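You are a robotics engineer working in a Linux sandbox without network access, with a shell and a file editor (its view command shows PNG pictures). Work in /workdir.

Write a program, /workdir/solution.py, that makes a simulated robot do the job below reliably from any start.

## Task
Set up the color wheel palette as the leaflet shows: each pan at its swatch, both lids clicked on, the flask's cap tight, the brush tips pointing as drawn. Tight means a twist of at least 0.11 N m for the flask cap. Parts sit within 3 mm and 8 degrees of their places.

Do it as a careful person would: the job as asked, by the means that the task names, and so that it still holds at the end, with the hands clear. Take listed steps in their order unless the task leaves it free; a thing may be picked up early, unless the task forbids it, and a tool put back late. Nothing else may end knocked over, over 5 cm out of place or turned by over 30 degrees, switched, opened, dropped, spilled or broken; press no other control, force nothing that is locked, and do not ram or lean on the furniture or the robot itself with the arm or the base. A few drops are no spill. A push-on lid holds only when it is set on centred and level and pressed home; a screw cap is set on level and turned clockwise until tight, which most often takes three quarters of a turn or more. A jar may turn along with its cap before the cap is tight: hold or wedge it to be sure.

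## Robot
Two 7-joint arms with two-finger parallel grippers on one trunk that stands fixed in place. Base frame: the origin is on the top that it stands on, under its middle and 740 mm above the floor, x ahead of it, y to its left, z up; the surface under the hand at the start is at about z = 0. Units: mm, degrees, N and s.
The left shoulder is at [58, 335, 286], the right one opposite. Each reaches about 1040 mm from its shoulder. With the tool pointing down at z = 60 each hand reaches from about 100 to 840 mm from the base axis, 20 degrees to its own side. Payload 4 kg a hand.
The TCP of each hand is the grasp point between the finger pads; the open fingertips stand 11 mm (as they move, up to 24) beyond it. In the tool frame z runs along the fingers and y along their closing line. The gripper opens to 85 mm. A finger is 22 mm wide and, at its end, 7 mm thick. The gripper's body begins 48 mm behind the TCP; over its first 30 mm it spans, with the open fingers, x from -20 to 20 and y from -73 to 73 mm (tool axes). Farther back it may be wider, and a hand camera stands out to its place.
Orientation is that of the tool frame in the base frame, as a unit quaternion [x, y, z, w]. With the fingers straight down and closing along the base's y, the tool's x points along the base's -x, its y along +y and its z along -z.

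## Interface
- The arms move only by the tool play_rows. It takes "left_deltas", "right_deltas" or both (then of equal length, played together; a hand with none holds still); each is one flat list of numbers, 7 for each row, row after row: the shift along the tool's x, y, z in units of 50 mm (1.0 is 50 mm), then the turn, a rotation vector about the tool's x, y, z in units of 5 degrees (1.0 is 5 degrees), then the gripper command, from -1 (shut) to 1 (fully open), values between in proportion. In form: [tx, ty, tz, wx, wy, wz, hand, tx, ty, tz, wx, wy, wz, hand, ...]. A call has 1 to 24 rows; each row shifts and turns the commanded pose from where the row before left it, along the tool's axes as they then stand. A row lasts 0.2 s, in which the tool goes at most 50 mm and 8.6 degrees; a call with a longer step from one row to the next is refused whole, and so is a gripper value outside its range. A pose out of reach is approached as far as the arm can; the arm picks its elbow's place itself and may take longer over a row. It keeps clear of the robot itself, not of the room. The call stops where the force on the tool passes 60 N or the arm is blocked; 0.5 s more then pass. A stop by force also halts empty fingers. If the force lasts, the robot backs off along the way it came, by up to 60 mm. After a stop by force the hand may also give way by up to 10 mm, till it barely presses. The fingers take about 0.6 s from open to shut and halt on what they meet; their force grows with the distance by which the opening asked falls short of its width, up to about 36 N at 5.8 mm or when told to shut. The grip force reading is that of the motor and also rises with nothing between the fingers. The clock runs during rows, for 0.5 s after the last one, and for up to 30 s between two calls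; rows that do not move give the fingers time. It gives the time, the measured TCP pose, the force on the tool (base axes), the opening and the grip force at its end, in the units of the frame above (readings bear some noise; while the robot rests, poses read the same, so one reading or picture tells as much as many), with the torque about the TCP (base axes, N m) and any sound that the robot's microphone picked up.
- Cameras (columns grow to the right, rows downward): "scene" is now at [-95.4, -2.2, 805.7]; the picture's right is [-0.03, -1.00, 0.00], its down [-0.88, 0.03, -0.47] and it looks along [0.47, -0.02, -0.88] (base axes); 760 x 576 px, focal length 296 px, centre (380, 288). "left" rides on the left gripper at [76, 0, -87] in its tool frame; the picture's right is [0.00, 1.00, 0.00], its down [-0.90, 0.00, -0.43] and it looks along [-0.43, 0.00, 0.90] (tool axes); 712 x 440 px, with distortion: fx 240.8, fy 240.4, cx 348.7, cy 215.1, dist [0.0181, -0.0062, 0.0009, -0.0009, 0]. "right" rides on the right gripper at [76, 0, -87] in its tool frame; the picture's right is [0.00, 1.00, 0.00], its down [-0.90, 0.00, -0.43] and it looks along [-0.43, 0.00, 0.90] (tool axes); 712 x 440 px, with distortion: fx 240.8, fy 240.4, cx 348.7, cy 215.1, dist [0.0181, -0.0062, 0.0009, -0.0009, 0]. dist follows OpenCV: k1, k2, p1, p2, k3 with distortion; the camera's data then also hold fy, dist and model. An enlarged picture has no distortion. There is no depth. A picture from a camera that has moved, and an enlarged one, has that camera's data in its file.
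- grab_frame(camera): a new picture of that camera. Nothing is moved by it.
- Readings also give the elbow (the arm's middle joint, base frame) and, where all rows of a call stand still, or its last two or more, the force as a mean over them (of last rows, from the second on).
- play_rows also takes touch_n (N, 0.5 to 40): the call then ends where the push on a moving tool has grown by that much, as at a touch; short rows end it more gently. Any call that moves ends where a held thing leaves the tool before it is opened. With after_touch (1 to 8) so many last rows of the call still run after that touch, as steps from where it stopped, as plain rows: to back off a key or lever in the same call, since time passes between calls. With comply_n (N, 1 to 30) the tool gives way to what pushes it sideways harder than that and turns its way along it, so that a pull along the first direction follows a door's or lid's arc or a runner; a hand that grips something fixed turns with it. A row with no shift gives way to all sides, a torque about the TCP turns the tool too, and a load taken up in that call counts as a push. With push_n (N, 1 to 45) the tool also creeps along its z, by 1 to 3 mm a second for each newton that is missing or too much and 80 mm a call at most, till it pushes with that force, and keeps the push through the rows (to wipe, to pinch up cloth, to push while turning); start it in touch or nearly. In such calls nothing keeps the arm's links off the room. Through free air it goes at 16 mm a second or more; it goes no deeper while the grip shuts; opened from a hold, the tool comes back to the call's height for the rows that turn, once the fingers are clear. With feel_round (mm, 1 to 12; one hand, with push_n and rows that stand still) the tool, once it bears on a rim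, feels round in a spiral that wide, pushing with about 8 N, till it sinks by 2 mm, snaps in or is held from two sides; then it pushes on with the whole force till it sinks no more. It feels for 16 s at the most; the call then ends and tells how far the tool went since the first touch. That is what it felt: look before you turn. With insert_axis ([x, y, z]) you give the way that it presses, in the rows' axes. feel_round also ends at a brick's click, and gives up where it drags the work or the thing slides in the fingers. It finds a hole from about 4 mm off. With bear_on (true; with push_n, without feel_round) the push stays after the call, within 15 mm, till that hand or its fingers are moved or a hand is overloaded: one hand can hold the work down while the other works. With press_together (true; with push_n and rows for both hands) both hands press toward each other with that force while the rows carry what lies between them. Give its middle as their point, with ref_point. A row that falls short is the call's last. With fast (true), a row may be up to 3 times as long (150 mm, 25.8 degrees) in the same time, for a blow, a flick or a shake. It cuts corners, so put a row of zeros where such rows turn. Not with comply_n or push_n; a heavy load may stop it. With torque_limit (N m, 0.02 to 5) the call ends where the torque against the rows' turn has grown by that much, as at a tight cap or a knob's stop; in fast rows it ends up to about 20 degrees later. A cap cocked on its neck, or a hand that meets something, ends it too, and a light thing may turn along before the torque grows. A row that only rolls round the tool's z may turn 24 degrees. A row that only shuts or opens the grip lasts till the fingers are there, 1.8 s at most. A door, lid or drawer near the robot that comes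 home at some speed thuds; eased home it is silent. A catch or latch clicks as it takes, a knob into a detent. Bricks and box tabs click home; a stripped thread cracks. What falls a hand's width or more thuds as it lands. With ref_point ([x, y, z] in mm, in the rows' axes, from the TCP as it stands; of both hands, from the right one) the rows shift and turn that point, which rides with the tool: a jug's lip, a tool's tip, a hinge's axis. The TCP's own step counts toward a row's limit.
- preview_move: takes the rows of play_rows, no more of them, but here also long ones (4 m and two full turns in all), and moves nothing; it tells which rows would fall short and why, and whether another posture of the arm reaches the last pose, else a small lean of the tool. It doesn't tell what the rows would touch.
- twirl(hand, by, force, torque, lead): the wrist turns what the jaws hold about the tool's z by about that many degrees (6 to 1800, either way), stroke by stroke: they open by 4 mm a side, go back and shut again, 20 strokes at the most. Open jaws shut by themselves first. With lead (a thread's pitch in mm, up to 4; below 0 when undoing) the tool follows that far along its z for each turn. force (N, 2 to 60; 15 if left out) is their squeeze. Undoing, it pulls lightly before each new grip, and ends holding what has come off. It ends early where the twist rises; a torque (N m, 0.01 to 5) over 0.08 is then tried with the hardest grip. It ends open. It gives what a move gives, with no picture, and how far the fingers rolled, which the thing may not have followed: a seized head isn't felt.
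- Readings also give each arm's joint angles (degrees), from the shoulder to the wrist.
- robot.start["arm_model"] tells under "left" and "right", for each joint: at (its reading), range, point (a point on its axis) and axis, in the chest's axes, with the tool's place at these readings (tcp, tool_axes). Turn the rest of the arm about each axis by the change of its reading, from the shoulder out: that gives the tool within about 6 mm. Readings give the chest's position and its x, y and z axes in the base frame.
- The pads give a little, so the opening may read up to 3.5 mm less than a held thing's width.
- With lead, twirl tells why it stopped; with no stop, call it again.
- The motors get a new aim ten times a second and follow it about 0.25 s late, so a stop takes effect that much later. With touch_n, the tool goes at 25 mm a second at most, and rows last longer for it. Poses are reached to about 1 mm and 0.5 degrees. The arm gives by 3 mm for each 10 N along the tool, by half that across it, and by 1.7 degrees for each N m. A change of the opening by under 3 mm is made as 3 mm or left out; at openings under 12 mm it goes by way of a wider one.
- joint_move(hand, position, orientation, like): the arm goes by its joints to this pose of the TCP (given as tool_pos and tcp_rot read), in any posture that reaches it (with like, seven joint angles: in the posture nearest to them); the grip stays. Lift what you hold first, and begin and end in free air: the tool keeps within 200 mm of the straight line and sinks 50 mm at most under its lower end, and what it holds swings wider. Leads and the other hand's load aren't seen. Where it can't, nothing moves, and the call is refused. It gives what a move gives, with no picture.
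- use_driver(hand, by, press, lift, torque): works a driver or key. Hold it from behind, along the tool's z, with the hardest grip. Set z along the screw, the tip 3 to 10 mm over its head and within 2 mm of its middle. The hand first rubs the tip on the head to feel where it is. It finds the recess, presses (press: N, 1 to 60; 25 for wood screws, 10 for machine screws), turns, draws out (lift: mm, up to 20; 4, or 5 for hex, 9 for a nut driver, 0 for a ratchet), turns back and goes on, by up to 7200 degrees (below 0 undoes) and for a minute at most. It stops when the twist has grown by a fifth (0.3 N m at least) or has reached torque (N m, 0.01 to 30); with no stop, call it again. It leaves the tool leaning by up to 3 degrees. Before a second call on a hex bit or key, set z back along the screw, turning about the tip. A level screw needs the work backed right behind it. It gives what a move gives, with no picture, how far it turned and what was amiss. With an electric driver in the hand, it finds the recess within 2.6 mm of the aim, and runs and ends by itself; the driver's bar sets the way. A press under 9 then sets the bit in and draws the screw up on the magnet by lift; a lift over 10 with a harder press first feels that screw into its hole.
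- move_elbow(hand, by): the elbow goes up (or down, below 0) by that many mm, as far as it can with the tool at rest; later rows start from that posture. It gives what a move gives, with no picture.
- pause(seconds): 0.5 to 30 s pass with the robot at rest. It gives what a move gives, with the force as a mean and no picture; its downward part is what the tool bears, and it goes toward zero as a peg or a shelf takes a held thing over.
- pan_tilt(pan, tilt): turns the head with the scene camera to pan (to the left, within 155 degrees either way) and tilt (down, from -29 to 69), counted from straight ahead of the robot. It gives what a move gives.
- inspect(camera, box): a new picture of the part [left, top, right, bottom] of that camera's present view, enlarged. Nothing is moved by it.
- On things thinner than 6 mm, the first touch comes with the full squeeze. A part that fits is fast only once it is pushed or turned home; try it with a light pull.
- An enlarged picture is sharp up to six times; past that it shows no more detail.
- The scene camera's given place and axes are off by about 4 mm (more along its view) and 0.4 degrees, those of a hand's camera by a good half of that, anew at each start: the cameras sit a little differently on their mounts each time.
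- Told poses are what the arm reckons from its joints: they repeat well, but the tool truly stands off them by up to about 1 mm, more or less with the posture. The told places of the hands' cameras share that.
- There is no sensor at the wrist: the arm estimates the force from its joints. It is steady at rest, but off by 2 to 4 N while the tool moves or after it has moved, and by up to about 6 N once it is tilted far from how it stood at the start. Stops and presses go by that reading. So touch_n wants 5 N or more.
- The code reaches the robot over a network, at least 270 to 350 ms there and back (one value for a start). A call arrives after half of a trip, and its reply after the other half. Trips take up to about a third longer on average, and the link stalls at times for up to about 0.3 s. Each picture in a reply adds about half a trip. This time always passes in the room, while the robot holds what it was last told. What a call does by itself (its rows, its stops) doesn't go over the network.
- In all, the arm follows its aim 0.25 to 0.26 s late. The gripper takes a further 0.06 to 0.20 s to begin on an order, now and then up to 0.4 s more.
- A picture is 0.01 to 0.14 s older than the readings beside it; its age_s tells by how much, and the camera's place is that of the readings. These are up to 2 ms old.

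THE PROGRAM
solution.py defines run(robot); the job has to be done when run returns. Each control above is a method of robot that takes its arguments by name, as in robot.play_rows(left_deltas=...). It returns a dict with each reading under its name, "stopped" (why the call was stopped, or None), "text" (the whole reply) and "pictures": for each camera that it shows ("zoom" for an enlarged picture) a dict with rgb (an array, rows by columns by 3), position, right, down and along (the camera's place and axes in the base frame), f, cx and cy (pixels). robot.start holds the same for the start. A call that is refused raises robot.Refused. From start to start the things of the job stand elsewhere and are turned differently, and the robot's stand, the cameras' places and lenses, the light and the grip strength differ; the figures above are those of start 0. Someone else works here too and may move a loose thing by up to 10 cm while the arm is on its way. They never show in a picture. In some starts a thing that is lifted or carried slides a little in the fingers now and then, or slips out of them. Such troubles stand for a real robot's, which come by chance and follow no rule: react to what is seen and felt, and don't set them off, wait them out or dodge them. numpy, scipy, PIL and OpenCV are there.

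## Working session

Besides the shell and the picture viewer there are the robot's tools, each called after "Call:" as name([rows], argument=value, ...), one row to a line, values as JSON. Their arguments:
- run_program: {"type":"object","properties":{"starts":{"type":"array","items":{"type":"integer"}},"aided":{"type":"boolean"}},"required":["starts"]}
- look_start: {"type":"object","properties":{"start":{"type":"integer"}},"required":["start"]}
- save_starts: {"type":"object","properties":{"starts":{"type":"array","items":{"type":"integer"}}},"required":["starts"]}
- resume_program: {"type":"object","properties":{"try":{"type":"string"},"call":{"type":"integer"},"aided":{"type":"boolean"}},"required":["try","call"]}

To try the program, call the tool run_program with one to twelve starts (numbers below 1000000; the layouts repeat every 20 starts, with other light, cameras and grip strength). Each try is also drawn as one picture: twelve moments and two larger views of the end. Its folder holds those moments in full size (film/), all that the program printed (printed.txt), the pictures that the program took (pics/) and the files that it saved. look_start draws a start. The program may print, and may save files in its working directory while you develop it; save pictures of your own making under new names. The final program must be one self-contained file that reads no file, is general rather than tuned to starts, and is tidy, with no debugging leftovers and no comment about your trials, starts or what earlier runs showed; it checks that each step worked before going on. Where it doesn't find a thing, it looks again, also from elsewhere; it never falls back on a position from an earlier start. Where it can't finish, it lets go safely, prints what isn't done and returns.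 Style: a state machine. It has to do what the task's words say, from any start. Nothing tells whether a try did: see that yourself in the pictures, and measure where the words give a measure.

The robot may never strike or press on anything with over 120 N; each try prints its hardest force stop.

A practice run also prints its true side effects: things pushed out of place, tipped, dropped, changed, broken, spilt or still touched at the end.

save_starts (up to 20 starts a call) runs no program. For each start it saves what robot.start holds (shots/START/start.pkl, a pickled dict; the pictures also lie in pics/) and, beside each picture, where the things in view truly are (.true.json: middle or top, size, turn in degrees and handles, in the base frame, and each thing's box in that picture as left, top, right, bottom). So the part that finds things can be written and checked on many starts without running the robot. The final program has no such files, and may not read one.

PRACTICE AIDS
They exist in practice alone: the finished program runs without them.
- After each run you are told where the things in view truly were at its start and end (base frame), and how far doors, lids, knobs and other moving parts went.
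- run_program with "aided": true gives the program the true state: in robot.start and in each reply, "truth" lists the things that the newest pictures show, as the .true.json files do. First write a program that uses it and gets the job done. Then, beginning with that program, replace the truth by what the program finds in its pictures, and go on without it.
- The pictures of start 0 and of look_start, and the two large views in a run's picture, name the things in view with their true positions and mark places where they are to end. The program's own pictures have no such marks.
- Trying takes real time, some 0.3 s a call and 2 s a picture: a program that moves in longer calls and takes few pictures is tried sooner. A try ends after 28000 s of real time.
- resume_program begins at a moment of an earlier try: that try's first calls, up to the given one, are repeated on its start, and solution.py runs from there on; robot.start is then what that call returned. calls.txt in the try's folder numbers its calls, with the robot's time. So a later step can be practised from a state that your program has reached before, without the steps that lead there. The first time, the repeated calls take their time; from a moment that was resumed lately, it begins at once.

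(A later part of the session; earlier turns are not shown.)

Call:
run_program(starts=[30,31,32,33,34,35,36,37,38,39,45,47], aided=true)

```text
start 30: the program ran to its end; ended at 84 s after 30 calls; force stops 0; side effects: none; picture: runs/011_start30/film.png
truly, at the start (base frame, mm): lemon whole pan middle [252.0, 197.0, 12.0], turned 4.0 degrees; ochre whole pan middle [190.0, 197.0, 12.0], turned 3.0 degrees; orange whole pan middle [376.0, 197.0, 12.0], turned -3.0 degrees; scarlet whole pan middle [376.0, 145.0, 12.0], turned -6.0 degrees; rose whole pan middle [327.0, 123.0, 12.0], turned 10.0 degrees; violet whole pan middle [243.0, 329.0, 6.0], turned -64.0 degrees; ultramarine whole pan middle [314.0, 197.0, 12.0], turned 0.0 degrees; turquoise whole pan middle [190.0, 145.0, 12.0], turned 5.0 degrees; sap green whole pan middle [252.0, 145.0, 12.0], turned 0.0 degrees; umber whole pan middle [168.0, 286.0, 10.0], turned 119.0 degrees; gray whole pan middle [376.0, 249.0, 12.0], turned 1.0 degrees; black whole pan middle [314.0, 249.0, 12.0], turned 2.0 degrees; dipper cup middle [208.0, -282.0, 18.0], turned -21.0 degrees; square water flask middle [348.0, -254.0, 33.0], turned -174.0 degrees; red travel brush middle [395.0, -303.0, 23.0], turned -157.0 degrees; green travel brush middle [435.0, -306.0, 23.0], turned -95.0 degrees
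truly, at the end (base frame, mm): lemon whole pan middle [252.0, 197.0, 12.0], turned 4.0 degrees; ochre whole pan middle [190.0, 197.0, 12.0], turned 3.0 degrees; orange whole pan middle [376.0, 197.0, 12.0], turned -3.0 degrees; scarlet whole pan middle [376.0, 145.0, 12.0], turned -6.0 degrees; rose whole pan middle [327.0, 123.0, 12.0], turned 10.0 degrees; violet whole pan middle [243.0, 329.0, 6.0], turned -64.0 degrees; ultramarine whole pan middle [314.0, 197.0, 12.0], turned 0.0 degrees; turquoise whole pan middle [190.0, 145.0, 12.0], turned 5.0 degrees; sap green whole pan middle [252.0, 145.0, 12.0], turned 0.0 degrees; umber whole pan middle [168.0, 286.0, 10.0], turned 119.0 degrees; gray whole pan middle [376.0, 249.0, 12.0], turned 1.0 degrees; black whole pan middle [314.0, 249.0, 12.0], turned 2.0 degrees; dipper cup middle [208.0, -282.0, 18.0], turned -21.0 degrees; dipper cup middle [151.0, -439.0, 12.0], turned 91.0 degrees; square water flask middle [348.0, -254.0, 33.0], turned -174.0 degrees; red travel brush middle [395.0, -303.0, 23.0], turned -157.0 degrees

start 31: the program ran to its end; ended at 99 s after 30 calls; force stops 0; side effects: none; picture: runs/011_start31/film.png
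truly, at the start (base frame, mm): lemon whole pan middle [302.0, 347.0, 12.0], turned 4.0 degrees; ochre whole pan middle [240.0, 347.0, 12.0], turned 3.0 degrees; orange whole pan middle [450.0, 336.0, 12.0], turned -141.0 degrees; scarlet whole pan middle [418.0, 287.0, 12.0], turned 108.0 degrees; rose whole pan middle [364.0, 295.0, 12.0], turned 0.0 degrees; violet whole pan middle [315.0, 424.0, 12.0], turned 17.0 degrees; ultramarine whole pan middle [364.0, 347.0, 12.0], turned 0.0 degrees; turquoise whole pan middle [240.0, 295.0, 12.0], turned 5.0 degrees; sap green whole pan middle [302.0, 295.0, 12.0], turned 0.0 degrees; umber whole pan middle [255.0, 440.0, 9.0], turned 133.0 degrees; gray whole pan middle [426.0, 399.0, 12.0], turned 1.0 degrees; black whole pan middle [364.0, 399.0, 12.0], turned 2.0 degrees; dipper cup middle [298.0, -289.0, 12.0], turned -85.0 degrees; dipper cup middle [158.0, -223.0, 12.0], turned 118.0 degrees; square water flask middle [398.0, -120.0, 33.0], turned 168.0 degrees; red travel brush middle [445.0, -153.0, 23.0], turned -159.0 degrees
truly, at the end (base frame, mm): lemon whole pan middle [302.0, 347.0, 12.0], turned 4.0 degrees; ochre whole pan middle [240.0, 347.0, 12.0], turned 3.0 degrees; orange whole pan middle [450.0, 336.0, 12.0], turned -141.0 degrees; scarlet whole pan middle [418.0, 287.0, 12.0], turned 108.0 degrees; rose whole pan middle [364.0, 295.0, 12.0], turned 0.0 degrees; violet whole pan middle [315.0, 424.0, 12.0], turned 17.0 degrees; ultramarine whole pan middle [364.0, 347.0, 12.0], turned 0.0 degrees; turquoise whole pan middle [240.0, 295.0, 12.0], turned 5.0 degrees; sap green whole pan middle [302.0, 295.0, 12.0], turned 0.0 degrees; umber whole pan middle [255.0, 440.0, 9.0], turned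 133.0 degrees; gray whole pan middle [426.0, 399.0, 12.0], turned 1.0 degrees; black whole pan middle [364.0, 399.0, 12.0], turned 2.0 degrees; dipper cup middle [298.0, -289.0, 12.0], turned -85.0 degrees; dipper cup middle [158.0, -223.0, 12.0], turned 118.0 degrees; square water flask middle [398.0, -120.0, 33.0], turned 168.0 degrees; red travel brush middle [445.0, -153.0, 23.0], turned -159.0 degrees

start 32: the program ran to its end; ended at 81 s after 30 calls; force stops 0; side effects: none; picture: runs/011_start32/film.png
truly, at the start (base frame, mm): lemon whole pan middle [302.0, 247.0, 12.0], turned 4.0 degrees; ochre whole pan middle [240.0, 247.0, 12.0], turned 3.0 degrees; orange whole pan middle [426.0, 247.0, 12.0], turned -3.0 degrees; scarlet whole pan middle [426.0, 195.0, 12.0], turned -6.0 degrees; rose whole pan middle [364.0, 180.0, 12.0], turned 0.0 degrees; violet whole pan middle [293.0, 310.0, 12.0], turned 137.0 degrees; ultramarine whole pan middle [346.0, 257.0, 12.0], turned 90.0 degrees; turquoise whole pan middle [240.0, 195.0, 12.0], turned 5.0 degrees; sap green whole pan middle [302.0, 195.0, 12.0], turned 0.0 degrees; umber whole pan middle [240.0, 299.0, 12.0], turned 4.0 degrees; gray whole pan middle [426.0, 299.0, 12.0], turned 1.0 degrees; black whole pan middle [364.0, 299.0, 12.0], turned 2.0 degrees; dipper cup middle [156.0, -219.0, 12.0], turned 145.0 degrees; dipper cup middle [168.0, -360.0, 12.0], turned -64.0 degrees; square water flask middle [383.0, -220.0, 33.0], turned -87.0 degrees; red travel brush middle [445.0, -253.0, 23.0], turned -163.0 degrees
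truly, at the end (base frame, mm): lemon whole pan middle [302.0, 247.0, 12.0], turned 4.0 degrees; ochre whole pan middle [240.0, 247.0, 12.0], turned 3.0 degrees; orange whole pan middle [426.0, 247.0, 12.0], turned -3.0 degrees; scarlet whole pan middle [426.0, 195.0, 12.0], turned -6.0 degrees; rose whole pan middle [364.0, 180.0, 12.0], turned 0.0 degrees; violet whole pan middle [293.0, 310.0, 12.0], turned 137.0 degrees; ultramarine whole pan middle [346.0, 257.0, 12.0], turned 90.0 degrees; turquoise whole pan middle [240.0, 195.0, 12.0], turned 5.0 degrees; sap green whole pan middle [302.0, 195.0, 12.0], turned 0.0 degrees; umber whole pan middle [240.0, 299.0, 12.0], turned 4.0 degrees; gray whole pan middle [426.0, 299.0, 12.0], turned 1.0 degrees; black whole pan middle [364.0, 299.0, 12.0], turned 2.0 degrees; dipper cup middle [156.0, -219.0, 12.0], turned 145.0 degrees; dipper cup middle [168.0, -360.0, 12.0], turned -64.0 degrees; square water flask middle [383.0, -220.0, 33.0], turned -87.0 degrees; red travel brush middle [445.0, -253.0, 23.0], turned -163.0 degrees

start 33: the program ran to its end; ended at 99 s after 30 calls; force stops 0; side effects: none; picture: runs/011_start33/film.png
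truly, at the start (base frame, mm): lemon whole pan middle [302.0, 297.0, 12.0], turned 4.0 degrees; ochre whole pan middle [224.0, 295.0, 12.0], turned 103.0 degrees; orange whole pan middle [426.0, 297.0, 12.0], turned -3.0 degrees; scarlet whole pan middle [426.0, 245.0, 12.0], turned -6.0 degrees; rose whole pan middle [364.0, 245.0, 12.0], turned 0.0 degrees; violet whole pan middle [197.0, 428.0, 6.0], turned -118.0 degrees; ultramarine whole pan middle [364.0, 297.0, 12.0], turned 0.0 degrees; turquoise whole pan middle [240.0, 245.0, 12.0], turned 5.0 degrees; sap green whole pan middle [302.0, 245.0, 12.0], turned 0.0 degrees; umber whole pan middle [240.0, 349.0, 12.0], turned 4.0 degrees; gray whole pan middle [426.0, 349.0, 12.0], turned 1.0 degrees; black whole pan middle [370.0, 357.0, 12.0], turned 138.0 degrees; dipper cup middle [140.0, -164.0, 12.0], turned -91.0 degrees; dipper cup middle [246.0, -297.0, 18.0], turned 6.0 degrees; square water flask middle [383.0, -170.0, 33.0], turned -87.0 degrees; red travel brush middle [445.0, -203.0, 23.0], turned -158.0 degrees
truly, at the end (base frame, mm): lemon whole pan middle [302.0, 297.0, 12.0], turned 4.0 degrees; ochre whole pan middle [224.0, 295.0, 12.0], turned 103.0 degrees; orange whole pan middle [426.0, 297.0, 12.0], turned -3.0 degrees; scarlet whole pan middle [426.0, 245.0, 12.0], turned -6.0 degrees; rose whole pan middle [364.0, 245.0, 12.0], turned 0.0 degrees; violet whole pan middle [197.0, 428.0, 6.0], turned -118.0 degrees; ultramarine whole pan middle [364.0, 297.0, 12.0], turned 0.0 degrees; turquoise whole pan middle [240.0, 245.0, 12.0], turned 5.0 degrees; sap green whole pan middle [302.0, 245.0, 12.0], turned 0.0 degrees; umber whole pan middle [240.0, 349.0, 12.0], turned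 4.0 degrees; gray whole pan middle [426.0, 349.0, 12.0], turned 1.0 degrees; black whole pan middle [370.0, 357.0, 12.0], turned 138.0 degrees; dipper cup middle [140.0, -164.0, 12.0], turned -91.0 degrees; dipper cup middle [246.0, -297.0, 18.0], turned 6.0 degrees; square water flask middle [383.0, -170.0, 33.0], turned -87.0 degrees; red travel brush middle [445.0, -203.0, 23.0], turned -158.0 degrees

start 34: the program ran to its end; ended at 99 s after 30 calls; force stops 0; side effects: none; picture: runs/011_start34/film.png
truly, at the start (base frame, mm): lemon whole pan middle [302.0, 347.0, 12.0], turned 4.0 degrees; ochre whole pan middle [240.0, 347.0, 12.0], turned 3.0 degrees; orange whole pan middle [451.0, 344.0, 12.0], turned 113.0 degrees; scarlet whole pan middle [426.0, 295.0, 12.0], turned -6.0 degrees; rose whole pan middle [364.0, 295.0, 12.0], turned 0.0 degrees; violet whole pan middle [286.0, 439.0, 10.0], turned -117.0 degrees; ultramarine whole pan middle [364.0, 347.0, 12.0], turned 0.0 degrees; turquoise whole pan middle [240.0, 295.0, 12.0], turned 5.0 degrees; sap green whole pan middle [314.0, 299.0, 12.0], turned -148.0 degrees; umber whole pan middle [220.0, 390.0, 12.0], turned 16.0 degrees; gray whole pan middle [458.0, 405.0, 12.0], turned 96.0 degrees; black whole pan middle [364.0, 399.0, 12.0], turned 2.0 degrees; dipper cup middle [167.0, -155.0, 12.0], turned -38.0 degrees; dipper cup middle [141.0, -265.0, 12.0], turned 13.0 degrees; square water flask middle [375.0, -108.0, 33.0], turned -64.0 degrees; red travel brush middle [445.0, -153.0, 23.0], turned -161.0 degrees
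truly, at the end (base frame, mm): lemon whole pan middle [302.0, 347.0, 12.0], turned 4.0 degrees; ochre whole pan middle [240.0, 347.0, 12.0], turned 3.0 degrees; orange whole pan middle [451.0, 344.0, 12.0], turned 113.0 degrees; scarlet whole pan middle [426.0, 295.0, 12.0], turned -6.0 degrees; rose whole pan middle [364.0, 295.0, 12.0], turned 0.0 degrees; violet whole pan middle [286.0, 439.0, 10.0], turned -117.0 degrees; ultramarine whole pan middle [364.0, 347.0, 12.0], turned 0.0 degrees; turquoise whole pan middle [240.0, 295.0, 12.0], turned 5.0 degrees; sap green whole pan middle [314.0, 299.0, 12.0], turned -148.0 degrees; umber whole pan middle [220.0, 390.0, 12.0], turned 16.0 degrees; gray whole pan middle [458.0, 405.0, 12.0], turned 96.0 degrees; black whole pan middle [364.0, 399.0, 12.0], turned 2.0 degrees; dipper cup middle [167.0, -155.0, 12.0], turned -38.0 degrees; dipper cup middle [141.0, -265.0, 12.0], turned 13.0 degrees; square water flask middle [375.0, -108.0, 33.0], turned -64.0 degrees; red travel brush middle [445.0, -153.0, 23.0], turned -161.0 degrees

start 35: the program ran to its end; ended at 84 s after 30 calls; force stops 0; side effects: none; picture: runs/011_start35/film.png
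truly, at the start (base frame, mm): lemon whole pan middle [302.0, 347.0, 12.0], turned 4.0 degrees; ochre whole pan middle [240.0, 347.0, 12.0], turned 3.0 degrees; orange whole pan middle [426.0, 347.0, 12.0], turned -3.0 degrees; scarlet whole pan middle [449.0, 293.0, 12.0], turned -117.0 degrees; rose whole pan middle [364.0, 295.0, 12.0], turned 0.0 degrees; violet whole pan middle [302.0, 399.0, 12.0], turned -6.0 degrees; ultramarine whole pan middle [364.0, 347.0, 12.0], turned 0.0 degrees; turquoise whole pan middle [235.0, 306.0, 12.0], turned 35.0 degrees; sap green whole pan middle [302.0, 295.0, 12.0], turned 0.0 degrees; umber whole pan middle [240.0, 399.0, 12.0], turned 4.0 degrees; gray whole pan middle [426.0, 399.0, 12.0], turned 1.0 degrees; black whole pan middle [364.0, 399.0, 12.0], turned 2.0 degrees; dipper cup middle [278.0, -292.0, 12.0], turned 63.0 degrees; dipper cup middle [108.0, -200.0, 12.0], turned 87.0 degrees; square water flask middle [397.0, -117.0, 33.0], turned -22.0 degrees; red travel brush middle [445.0, -153.0, 23.0], turned -163.0 degrees
truly, at the end (base frame, mm): lemon whole pan middle [302.0, 347.0, 12.0], turned 4.0 degrees; ochre whole pan middle [240.0, 347.0, 12.0], turned 3.0 degrees; orange whole pan middle [426.0, 347.0, 12.0], turned -3.0 degrees; scarlet whole pan middle [449.0, 293.0, 12.0], turned -117.0 degrees; rose whole pan middle [364.0, 295.0, 12.0], turned 0.0 degrees; violet whole pan middle [302.0, 399.0, 12.0], turned -6.0 degrees; ultramarine whole pan middle [364.0, 347.0, 12.0], turned 0.0 degrees; turquoise whole pan middle [235.0, 306.0, 12.0], turned 35.0 degrees; sap green whole pan middle [302.0, 295.0, 12.0], turned 0.0 degrees; umber whole pan middle [240.0, 399.0, 12.0], turned 4.0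 degrees; gray whole pan middle [426.0, 399.0, 12.0], turned 1.0 degrees; black whole pan middle [364.0, 399.0, 12.0], turned 2.0 degrees; dipper cup middle [278.0, -292.0, 12.0], turned 63.0 degrees; dipper cup middle [108.0, -200.0, 12.0], turned 87.0 degrees; square water flask middle [397.0, -117.0, 33.0], turned -22.0 degrees; red travel brush middle [445.0, -153.0, 23.0], turned -163.0 degrees

start 36: the program ran to its end; ended at 85 s after 30 calls; force stops 0; side effects: none; picture: runs/011_start36/film.png
truly, at the start (base frame, mm): lemon whole pan middle [302.0, 247.0, 12.0], turned 4.0 degrees; ochre whole pan middle [240.0, 247.0, 12.0], turned 3.0 degrees; orange whole pan middle [426.0, 247.0, 12.0], turned -3.0 degrees; scarlet whole pan middle [426.0, 195.0, 12.0], turned -6.0 degrees; rose whole pan middle [364.0, 195.0, 12.0], turned 0.0 degrees; violet whole pan middle [302.0, 299.0, 12.0], turned -6.0 degrees; ultramarine whole pan middle [364.0, 247.0, 12.0], turned 0.0 degrees; turquoise whole pan middle [230.0, 195.0, 12.0], turned 94.0 degrees; sap green whole pan middle [302.0, 195.0, 12.0], turned 0.0 degrees; umber whole pan middle [211.0, 306.0, 12.0], turned 26.0 degrees; gray whole pan middle [426.0, 299.0, 12.0], turned 1.0 degrees; black whole pan middle [364.0, 299.0, 12.0], turned 2.0 degrees; dipper cup middle [167.0, -255.0, 12.0], turned -108.0 degrees; dipper cup middle [225.0, -333.0, 18.0], turned 9.0 degrees; square water flask middle [383.0, -220.0, 33.0], turned -87.0 degrees; red travel brush middle [445.0, -253.0, 23.0], turned -163.0 degrees
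truly, at the end (base frame, mm): lemon whole pan middle [302.0, 247.0, 12.0], turned 4.0 degrees; ochre whole pan middle [240.0, 247.0, 12.0], turned 3.0 degrees; orange whole pan middle [426.0, 247.0, 12.0], turned -3.0 degrees; scarlet whole pan middle [426.0, 195.0, 12.0], turned -6.0 degrees; rose whole pan middle [364.0, 195.0, 12.0], turned 0.0 degrees; violet whole pan middle [302.0, 299.0, 12.0], turned -6.0 degrees; ultramarine whole pan middle [364.0, 247.0, 12.0], turned 0.0 degrees; turquoise whole pan middle [230.0, 195.0, 12.0], turned 94.0 degrees; sap green whole pan middle [302.0, 195.0, 12.0], turned 0.0 degrees; umber whole pan middle [211.0, 306.0, 12.0], turned 26.0 degrees; gray whole pan middle [426.0, 299.0, 12.0], turned 1.0 degrees; black whole pan middle [364.0, 299.0, 12.0], turned 2.0 degrees; dipper cup middle [167.0, -255.0, 12.0], turned -108.0 degrees; dipper cup middle [225.0, -333.0, 18.0], turned 9.0 degrees; square water flask middle [383.0, -220.0, 33.0], turned -87.0 degrees; red travel brush middle [445.0, -253.0, 23.0], turned -163.0 degrees

start 37: the program ran to its end; ended at 85 s after 30 calls; force stops 0; side effects: none; picture: runs/011_start37/film.png
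truly, at the start (base frame, mm): lemon whole pan middle [302.0, 247.0, 12.0], turned 4.0 degrees; ochre whole pan middle [240.0, 247.0, 12.0], turned 3.0 degrees; orange whole pan middle [426.0, 247.0, 12.0], turned -3.0 degrees; scarlet whole pan middle [426.0, 195.0, 12.0], turned -6.0 degrees; rose whole pan middle [364.0, 195.0, 12.0], turned 0.0 degrees; violet whole pan middle [296.0, 337.0, 10.0], turned 142.0 degrees; ultramarine whole pan middle [364.0, 247.0, 12.0], turned 0.0 degrees; turquoise whole pan middle [240.0, 195.0, 12.0], turned 5.0 degrees; sap green whole pan middle [302.0, 195.0, 12.0], turned 0.0 degrees; umber whole pan middle [125.0, 241.0, 6.0], turned -85.0 degrees; gray whole pan middle [451.0, 290.0, 12.0], turned -80.0 degrees; black whole pan middle [364.0, 299.0, 12.0], turned 2.0 degrees; dipper cup middle [212.0, -222.0, 18.0], turned -179.0 degrees; dipper cup middle [236.0, -322.0, 18.0], turned -87.0 degrees; square water flask middle [383.0, -220.0, 33.0], turned -87.0 degrees; red travel brush middle [445.0, -253.0, 23.0], turned -157.0 degrees
truly, at the end (base frame, mm): lemon whole pan middle [302.0, 247.0, 12.0], turned 4.0 degrees; ochre whole pan middle [240.0, 247.0, 12.0], turned 3.0 degrees; orange whole pan middle [426.0, 247.0, 12.0], turned -3.0 degrees; scarlet whole pan middle [426.0, 195.0, 12.0], turned -6.0 degrees; rose whole pan middle [364.0, 195.0, 12.0], turned 0.0 degrees; violet whole pan middle [296.0, 337.0, 10.0], turned 142.0 degrees; ultramarine whole pan middle [364.0, 247.0, 12.0], turned 0.0 degrees; turquoise whole pan middle [240.0, 195.0, 12.0], turned 5.0 degrees; sap green whole pan middle [302.0, 195.0, 12.0], turned 0.0 degrees; umber whole pan middle [125.0, 241.0, 6.0], turned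 -85.0 degrees; gray whole pan middle [451.0, 290.0, 12.0], turned -80.0 degrees; black whole pan middle [364.0, 299.0, 12.0], turned 2.0 degrees; dipper cup middle [212.0, -222.0, 18.0], turned -179.0 degrees; dipper cup middle [236.0, -322.0, 18.0], turned -87.0 degrees; square water flask middle [383.0, -220.0, 33.0], turned -87.0 degrees; red travel brush middle [445.0, -253.0, 23.0], turned -157.0 degrees

start 38: the program ran to its end; ended at 97 s after 30 calls; force stops 0; side effects: none; picture: runs/011_start38/film.png
truly, at the start (base frame, mm): lemon whole pan middle [282.0, 372.0, 12.0], turned -100.0 degrees; ochre whole pan middle [216.0, 337.0, 12.0], turned 13.0 degrees; orange whole pan middle [426.0, 347.0, 12.0], turned -3.0 degrees; scarlet whole pan middle [451.0, 297.0, 12.0], turned 126.0 degrees; rose whole pan middle [364.0, 295.0, 12.0], turned 0.0 degrees; violet whole pan middle [316.0, 525.0, 6.0], turned 135.0 degrees; ultramarine whole pan middle [364.0, 347.0, 12.0], turned 0.0 degrees; turquoise whole pan middle [240.0, 295.0, 12.0], turned 5.0 degrees; sap green whole pan middle [302.0, 295.0, 12.0], turned 0.0 degrees; umber whole pan middle [227.0, 389.0, 12.0], turned -32.0 degrees; gray whole pan middle [426.0, 399.0, 12.0], turned 1.0 degrees; black whole pan middle [364.0, 399.0, 12.0], turned 2.0 degrees; dipper cup middle [240.0, -120.0, 18.0], turned -90.0 degrees; dipper cup middle [157.0, -182.0, 12.0], turned 179.0 degrees; square water flask middle [383.0, -120.0, 33.0], turned -87.0 degrees; red travel brush middle [445.0, -153.0, 23.0], turned -160.0 degrees
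truly, at the end (base frame, mm): lemon whole pan middle [282.0, 372.0, 12.0], turned -100.0 degrees; ochre whole pan middle [216.0, 337.0, 12.0], turned 13.0 degrees; orange whole pan middle [426.0, 347.0, 12.0], turned -3.0 degrees; scarlet whole pan middle [451.0, 297.0, 12.0], turned 126.0 degrees; rose whole pan middle [364.0, 295.0, 12.0], turned 0.0 degrees; violet whole pan middle [316.0, 525.0, 6.0], turned 135.0 degrees; ultramarine whole pan middle [364.0, 347.0, 12.0], turned 0.0 degrees; turquoise whole pan middle [240.0, 295.0, 12.0], turned 5.0 degrees; sap green whole pan middle [302.0, 295.0, 12.0], turned 0.0 degrees; umber whole pan middle [227.0, 389.0, 12.0], turned -32.0 degrees; gray whole pan middle [426.0, 399.0, 12.0], turned 1.0 degrees; black whole pan middle [364.0, 399.0, 12.0], turned 2.0 degrees; dipper cup middle [240.0, -120.0, 18.0], turned -90.0 degrees; dipper cup middle [157.0, -182.0, 12.0], turned 179.0 degrees; square water flask middle [383.0, -120.0, 33.0], turned -87.0 degrees; red travel brush middle [445.0, -153.0, 23.0], turned -160.0 degrees

start 39: the program ran to its end; ended at 99 s after 30 calls; force stops 0; side effects: none; picture: runs/011_start39/film.png
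truly, at the start (base frame, mm): lemon whole pan middle [302.0, 347.0, 12.0], turned 4.0 degrees; ochre whole pan middle [254.0, 338.0, 12.0], turned 95.0 degrees; orange whole pan middle [426.0, 358.0, 12.0], turned -149.0 degrees; scarlet whole pan middle [426.0, 295.0, 12.0], turned -6.0 degrees; rose whole pan middle [364.0, 295.0, 12.0], turned 0.0 degrees; violet whole pan middle [321.0, 415.0, 12.0], turned 87.0 degrees; ultramarine whole pan middle [364.0, 347.0, 12.0], turned 0.0 degrees; turquoise whole pan middle [218.0, 317.0, 12.0], turned -93.0 degrees; sap green whole pan middle [302.0, 295.0, 12.0], turned 0.0 degrees; umber whole pan middle [252.0, 422.0, 12.0], turned 87.0 degrees; gray whole pan middle [426.0, 399.0, 12.0], turned 1.0 degrees; black whole pan middle [364.0, 399.0, 12.0], turned 2.0 degrees; dipper cup middle [125.0, -131.0, 12.0], turned 97.0 degrees; dipper cup middle [208.0, -259.0, 16.0], turned -153.0 degrees; square water flask middle [383.0, -120.0, 33.0], turned -87.0 degrees; red travel brush middle [445.0, -153.0, 23.0], turned -163.0 degrees
truly, at the end (base frame, mm): lemon whole pan middle [302.0, 347.0, 12.0], turned 4.0 degrees; ochre whole pan middle [254.0, 338.0, 12.0], turned 95.0 degrees; orange whole pan middle [426.0, 358.0, 12.0], turned -149.0 degrees; scarlet whole pan middle [426.0, 295.0, 12.0], turned -6.0 degrees; rose whole pan middle [364.0, 295.0, 12.0], turned 0.0 degrees; violet whole pan middle [321.0, 415.0, 12.0], turned 87.0 degrees; ultramarine whole pan middle [364.0, 347.0, 12.0], turned 0.0 degrees; turquoise whole pan middle [218.0, 317.0, 12.0], turned -93.0 degrees; sap green whole pan middle [302.0, 295.0, 12.0], turned 0.0 degrees; umber whole pan middle [252.0, 422.0, 12.0], turned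 87.0 degrees; gray whole pan middle [426.0, 399.0, 12.0], turned 1.0 degrees; black whole pan middle [364.0, 399.0, 12.0], turned 2.0 degrees; dipper cup middle [125.0, -131.0, 12.0], turned 97.0 degrees; dipper cup middle [208.0, -259.0, 16.0], turned -153.0 degrees; square water flask middle [383.0, -120.0, 33.0], turned -87.0 degrees; red travel brush middle [445.0, -153.0, 23.0], turned -163.0 degrees

start 45: the program ran to its end; ended at 82 s after 30 calls; force stops 0; side effects: none; picture: runs/011_start45/film.png
truly, at the start (base frame, mm): lemon whole pan middle [278.0, 157.0, 12.0], turned 78.0 degrees; ochre whole pan middle [210.0, 160.0, 12.0], turned -172.0 degrees; orange whole pan middle [426.0, 147.0, 12.0], turned -3.0 degrees; scarlet whole pan middle [418.0, 78.0, 12.0], turned 103.0 degrees; rose whole pan middle [375.0, 88.0, 12.0], turned 117.0 degrees; violet whole pan middle [283.0, 269.0, 6.0], turned 85.0 degrees; ultramarine whole pan middle [364.0, 147.0, 12.0], turned 0.0 degrees; turquoise whole pan middle [240.0, 95.0, 12.0], turned 5.0 degrees; sap green whole pan middle [302.0, 95.0, 12.0], turned 0.0 degrees; umber whole pan middle [173.0, 220.0, 6.0], turned 150.0 degrees; gray whole pan middle [426.0, 199.0, 12.0], turned 1.0 degrees; black whole pan middle [364.0, 199.0, 12.0], turned 2.0 degrees; dipper cup middle [201.0, -321.0, 17.0], turned -55.0 degrees; square water flask middle [383.0, -320.0, 33.0], turned -87.0 degrees; red travel brush middle [445.0, -353.0, 23.0], turned -155.0 degrees; green travel brush middle [485.0, -356.0, 23.0], turned -95.0 degrees
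truly, at the end (base frame, mm): lemon whole pan middle [278.0, 157.0, 12.0], turned 78.0 degrees; ochre whole pan middle [210.0, 160.0, 12.0], turned -172.0 degrees; orange whole pan middle [426.0, 147.0, 12.0], turned -3.0 degrees; scarlet whole pan middle [418.0, 78.0, 12.0], turned 103.0 degrees; rose whole pan middle [375.0, 88.0, 12.0], turned 117.0 degrees; violet whole pan middle [283.0, 269.0, 6.0], turned 85.0 degrees; ultramarine whole pan middle [364.0, 147.0, 12.0], turned 0.0 degrees; turquoise whole pan middle [240.0, 95.0, 12.0], turned 5.0 degrees; sap green whole pan middle [302.0, 95.0, 12.0], turned 0.0 degrees; umber whole pan middle [173.0, 220.0, 6.0], turned 150.0 degrees; gray whole pan middle [426.0, 199.0, 12.0], turned 1.0 degrees; black whole pan middle [364.0, 199.0, 12.0], turned 2.0 degrees; dipper cup middle [201.0, -321.0, 17.0], turned -55.0 degrees; dipper cup middle [99.0, -427.0, 12.0], turned -97.0 degrees; square water flask middle [383.0, -320.0, 33.0], turned -87.0 degrees; red travel brush middle [445.0, -353.0, 23.0], turned -155.0 degrees

start 47: the program ran to its end; ended at 97 s after 30 calls; force stops 0; side effects: none; picture: runs/011_start47/film.png
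truly, at the start (base frame, mm): lemon whole pan middle [302.0, 347.0, 12.0], turned 4.0 degrees; ochre whole pan middle [240.0, 347.0, 12.0], turned 3.0 degrees; orange whole pan middle [426.0, 347.0, 12.0], turned -3.0 degrees; scarlet whole pan middle [445.0, 280.0, 12.0], turned 121.0 degrees; rose whole pan middle [373.0, 300.0, 12.0], turned 57.0 degrees; violet whole pan middle [281.0, 440.0, 9.0], turned 115.0 degrees; ultramarine whole pan middle [364.0, 347.0, 12.0], turned 0.0 degrees; turquoise whole pan middle [240.0, 295.0, 12.0], turned 5.0 degrees; sap green whole pan middle [302.0, 295.0, 12.0], turned 0.0 degrees; gray whole pan middle [426.0, 399.0, 12.0], turned 1.0 degrees; black whole pan middle [364.0, 399.0, 12.0], turned 2.0 degrees; dipper cup middle [90.0, -125.0, 12.0], turned -145.0 degrees; dipper cup middle [100.0, -204.0, 12.0], turned 63.0 degrees; square water flask middle [383.0, -120.0, 33.0], turned -87.0 degrees; red travel brush middle [445.0, -153.0, 23.0], turned -155.0 degrees; green travel brush middle [485.0, -156.0, 23.0], turned -95.0 degrees
truly, at the end (base frame, mm): lemon whole pan middle [302.0, 347.0, 12.0], turned 4.0 degrees; ochre whole pan middle [240.0, 347.0, 12.0], turned 3.0 degrees; orange whole pan middle [426.0, 347.0, 12.0], turned -3.0 degrees; scarlet whole pan middle [445.0, 280.0, 12.0], turned 121.0 degrees; rose whole pan middle [373.0, 300.0, 12.0], turned 57.0 degrees; violet whole pan middle [281.0, 440.0, 9.0], turned 115.0 degrees; ultramarine whole pan middle [364.0, 347.0, 12.0], turned 0.0 degrees; turquoise whole pan middle [240.0, 295.0, 12.0], turned 5.0 degrees; sap green whole pan middle [302.0, 295.0, 12.0], turned 0.0 degrees; gray whole pan middle [426.0, 399.0, 12.0], turned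 1.0 degrees; black whole pan middle [364.0, 399.0, 12.0], turned 2.0 degrees; dipper cup middle [90.0, -125.0, 12.0], turned -145.0 degrees; dipper cup middle [100.0, -204.0, 12.0], turned 63.0 degrees; square water flask middle [383.0, -120.0, 33.0], turned -87.0 degrees; red travel brush middle [445.0, -153.0, 23.0], turned -155.0 degrees; green travel brush middle [485.0, -156.0, 23.0], turned -95.0 degrees
```

```bash
cd /workdir && cat > dd.py <<'E'
"""dev: load the survey collections"""
import glob,json,pickle,cv2,numpy as np,os
np.set_printoptions(precision=2,suppress=True,linewidth=170)
def loadpic(png):
    d=json.load(open(png[:-4]+'.json')); d['rgb']=cv2.imread(png)[:,:,::-1].copy(); return d
def save(n,rgb): cv2.imwrite(n,np.ascontiguousarray(np.clip(rgb,0,255).astype(np.uint8)[:,:,::-1]))
RUNS=sorted(glob.glob('runs/010_*')+glob.glob('runs/011_*'))
def survey(run):
    F=sorted(glob.glob(run+'/pics/*_zoom.png')); o=pickle.load(open(run+'/c1.pkl','rb')); out={}; i=0; truth={}
    for k,v in o.items():
        out[k]=[loadpic(f) for f in F[i:i+len(v)]]; i+=len(v)
        for z in v:
            for t in (z['truth'] or []):
                key=(t['name'],round(t['centre'][0]/10),round(t['centre'][1]/10)); truth[key]=t
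    return out,list(truth.values())
def tiled(ims,cols):
    H=max(i.shape[0] for i in ims);W=max(i.shape[1] for i in ims); rows=-(-len(ims)//cols)
    o=np.zeros((rows*H,cols*W,3),np.uint8)
    for k,i in enumerate(ims): o[k//cols*H:k//cols*H+i.shape[0],k%cols*W:k%cols*W+i.shape[1]]=np.clip(i,0,255)
    return o
def mosaic(ps):
    f=ps[0]['f']; x0=min(-p['cx'] for p in ps); y0=min(-p['cy'] for p in ps)
    x1=max(p['rgb'].shape[1]-p['cx'] for p in ps); y1=max(p['rgb'].shape[0]-p['cy'] for p in ps)
    o=np.zeros((int(y1-y0),int(x1-x0),3),np.uint8)
    for p in ps: cv2.warpAffine(p['rgb'],np.float32([[1,0,-p['cx']-x0],[0,1,-p['cy']-y0]]),o.shape[1::-1],o,borderMode=cv2.BORDER_TRANSPARENT)
    return dict(ps[0],rgb=o,cx=-x0,cy=-y0)
E
python3 - <<'E'
from dd import *
o,t=survey('runs/011_start47'); print(len(t),sorted(set(x['name'] for x in t))); print([ (p['f'],p['cx'],p['cy'],p['rgb'].shape) for p in o['scene']+o['left']])
a=mosaic(o['scene'])['rgb']; b=[cv2.resize(mosaic(o[k])['rgb'],None,fx=.55,fy=.55,interpolation=cv2.INTER_AREA) for k in ('left2','right2')]
save('v/a.png',tiled([cv2.resize(a,None,fx=.7,fy=.7,interpolation=cv2.INTER_AREA),tiled(b,2)],1)[:1230])
for r in RUNS:
    o,t=survey(r); print(r[-2:],len(t),[(x['name'][:5],x['centre'][:2],x['tilt']) for x in t if 'lid' in x['name'] or 'cap' in x['name']],end=' | ')
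E
```

```text
17 ['black whole pan', 'dipper cup', 'gray whole pan', 'green travel brush', 'lemon whole pan', 'ochre whole pan', 'orange whole pan', 'red travel brush', 'rose whole pan', 'sap green whole pan', 'scarlet whole pan', 'square water flask', 'turquoise whole pan', 'ultramarine whole pan', 'umber whole pan', 'violet whole pan']
[(1777.0, 1150.0, 415.5, (576, 760, 3)), (1777.0, 425.0, 415.5, (576, 760, 3)), (1777.0, -300.0, 415.5, (576, 760, 3)), (1777.0, 1150.0, -84.5, (576, 760, 3)), (1777.0, 425.0, -84.5, (576, 760, 3)), (1777.0, -300.0, -84.5, (576, 760, 3)), (729.3, 684.7, 647.2, (443, 712, 3)), (729.2, -4.1, 647.5, (443, 712, 3)), (725.1, 683.0, 241.2, (443, 712, 3)), (725.1, -1.8, 241.2, (443, 712, 3))]
20 16 [] | 21 16 [] | 22 16 [] | 23 16 [] | 24 16 [] | 25 16 [] | 26 16 [] | 27 16 [] | 28 17 [] | 29 16 [] | 30 17 [] | 31 16 [] | 32 16 [] | 33 16 [] | 34 16 [] | 35 16 [] | 36 16 [] | 37 16 [] | 38 16 [] | 39 16 [] | 45 17 [] | 47 17 [] | 
```

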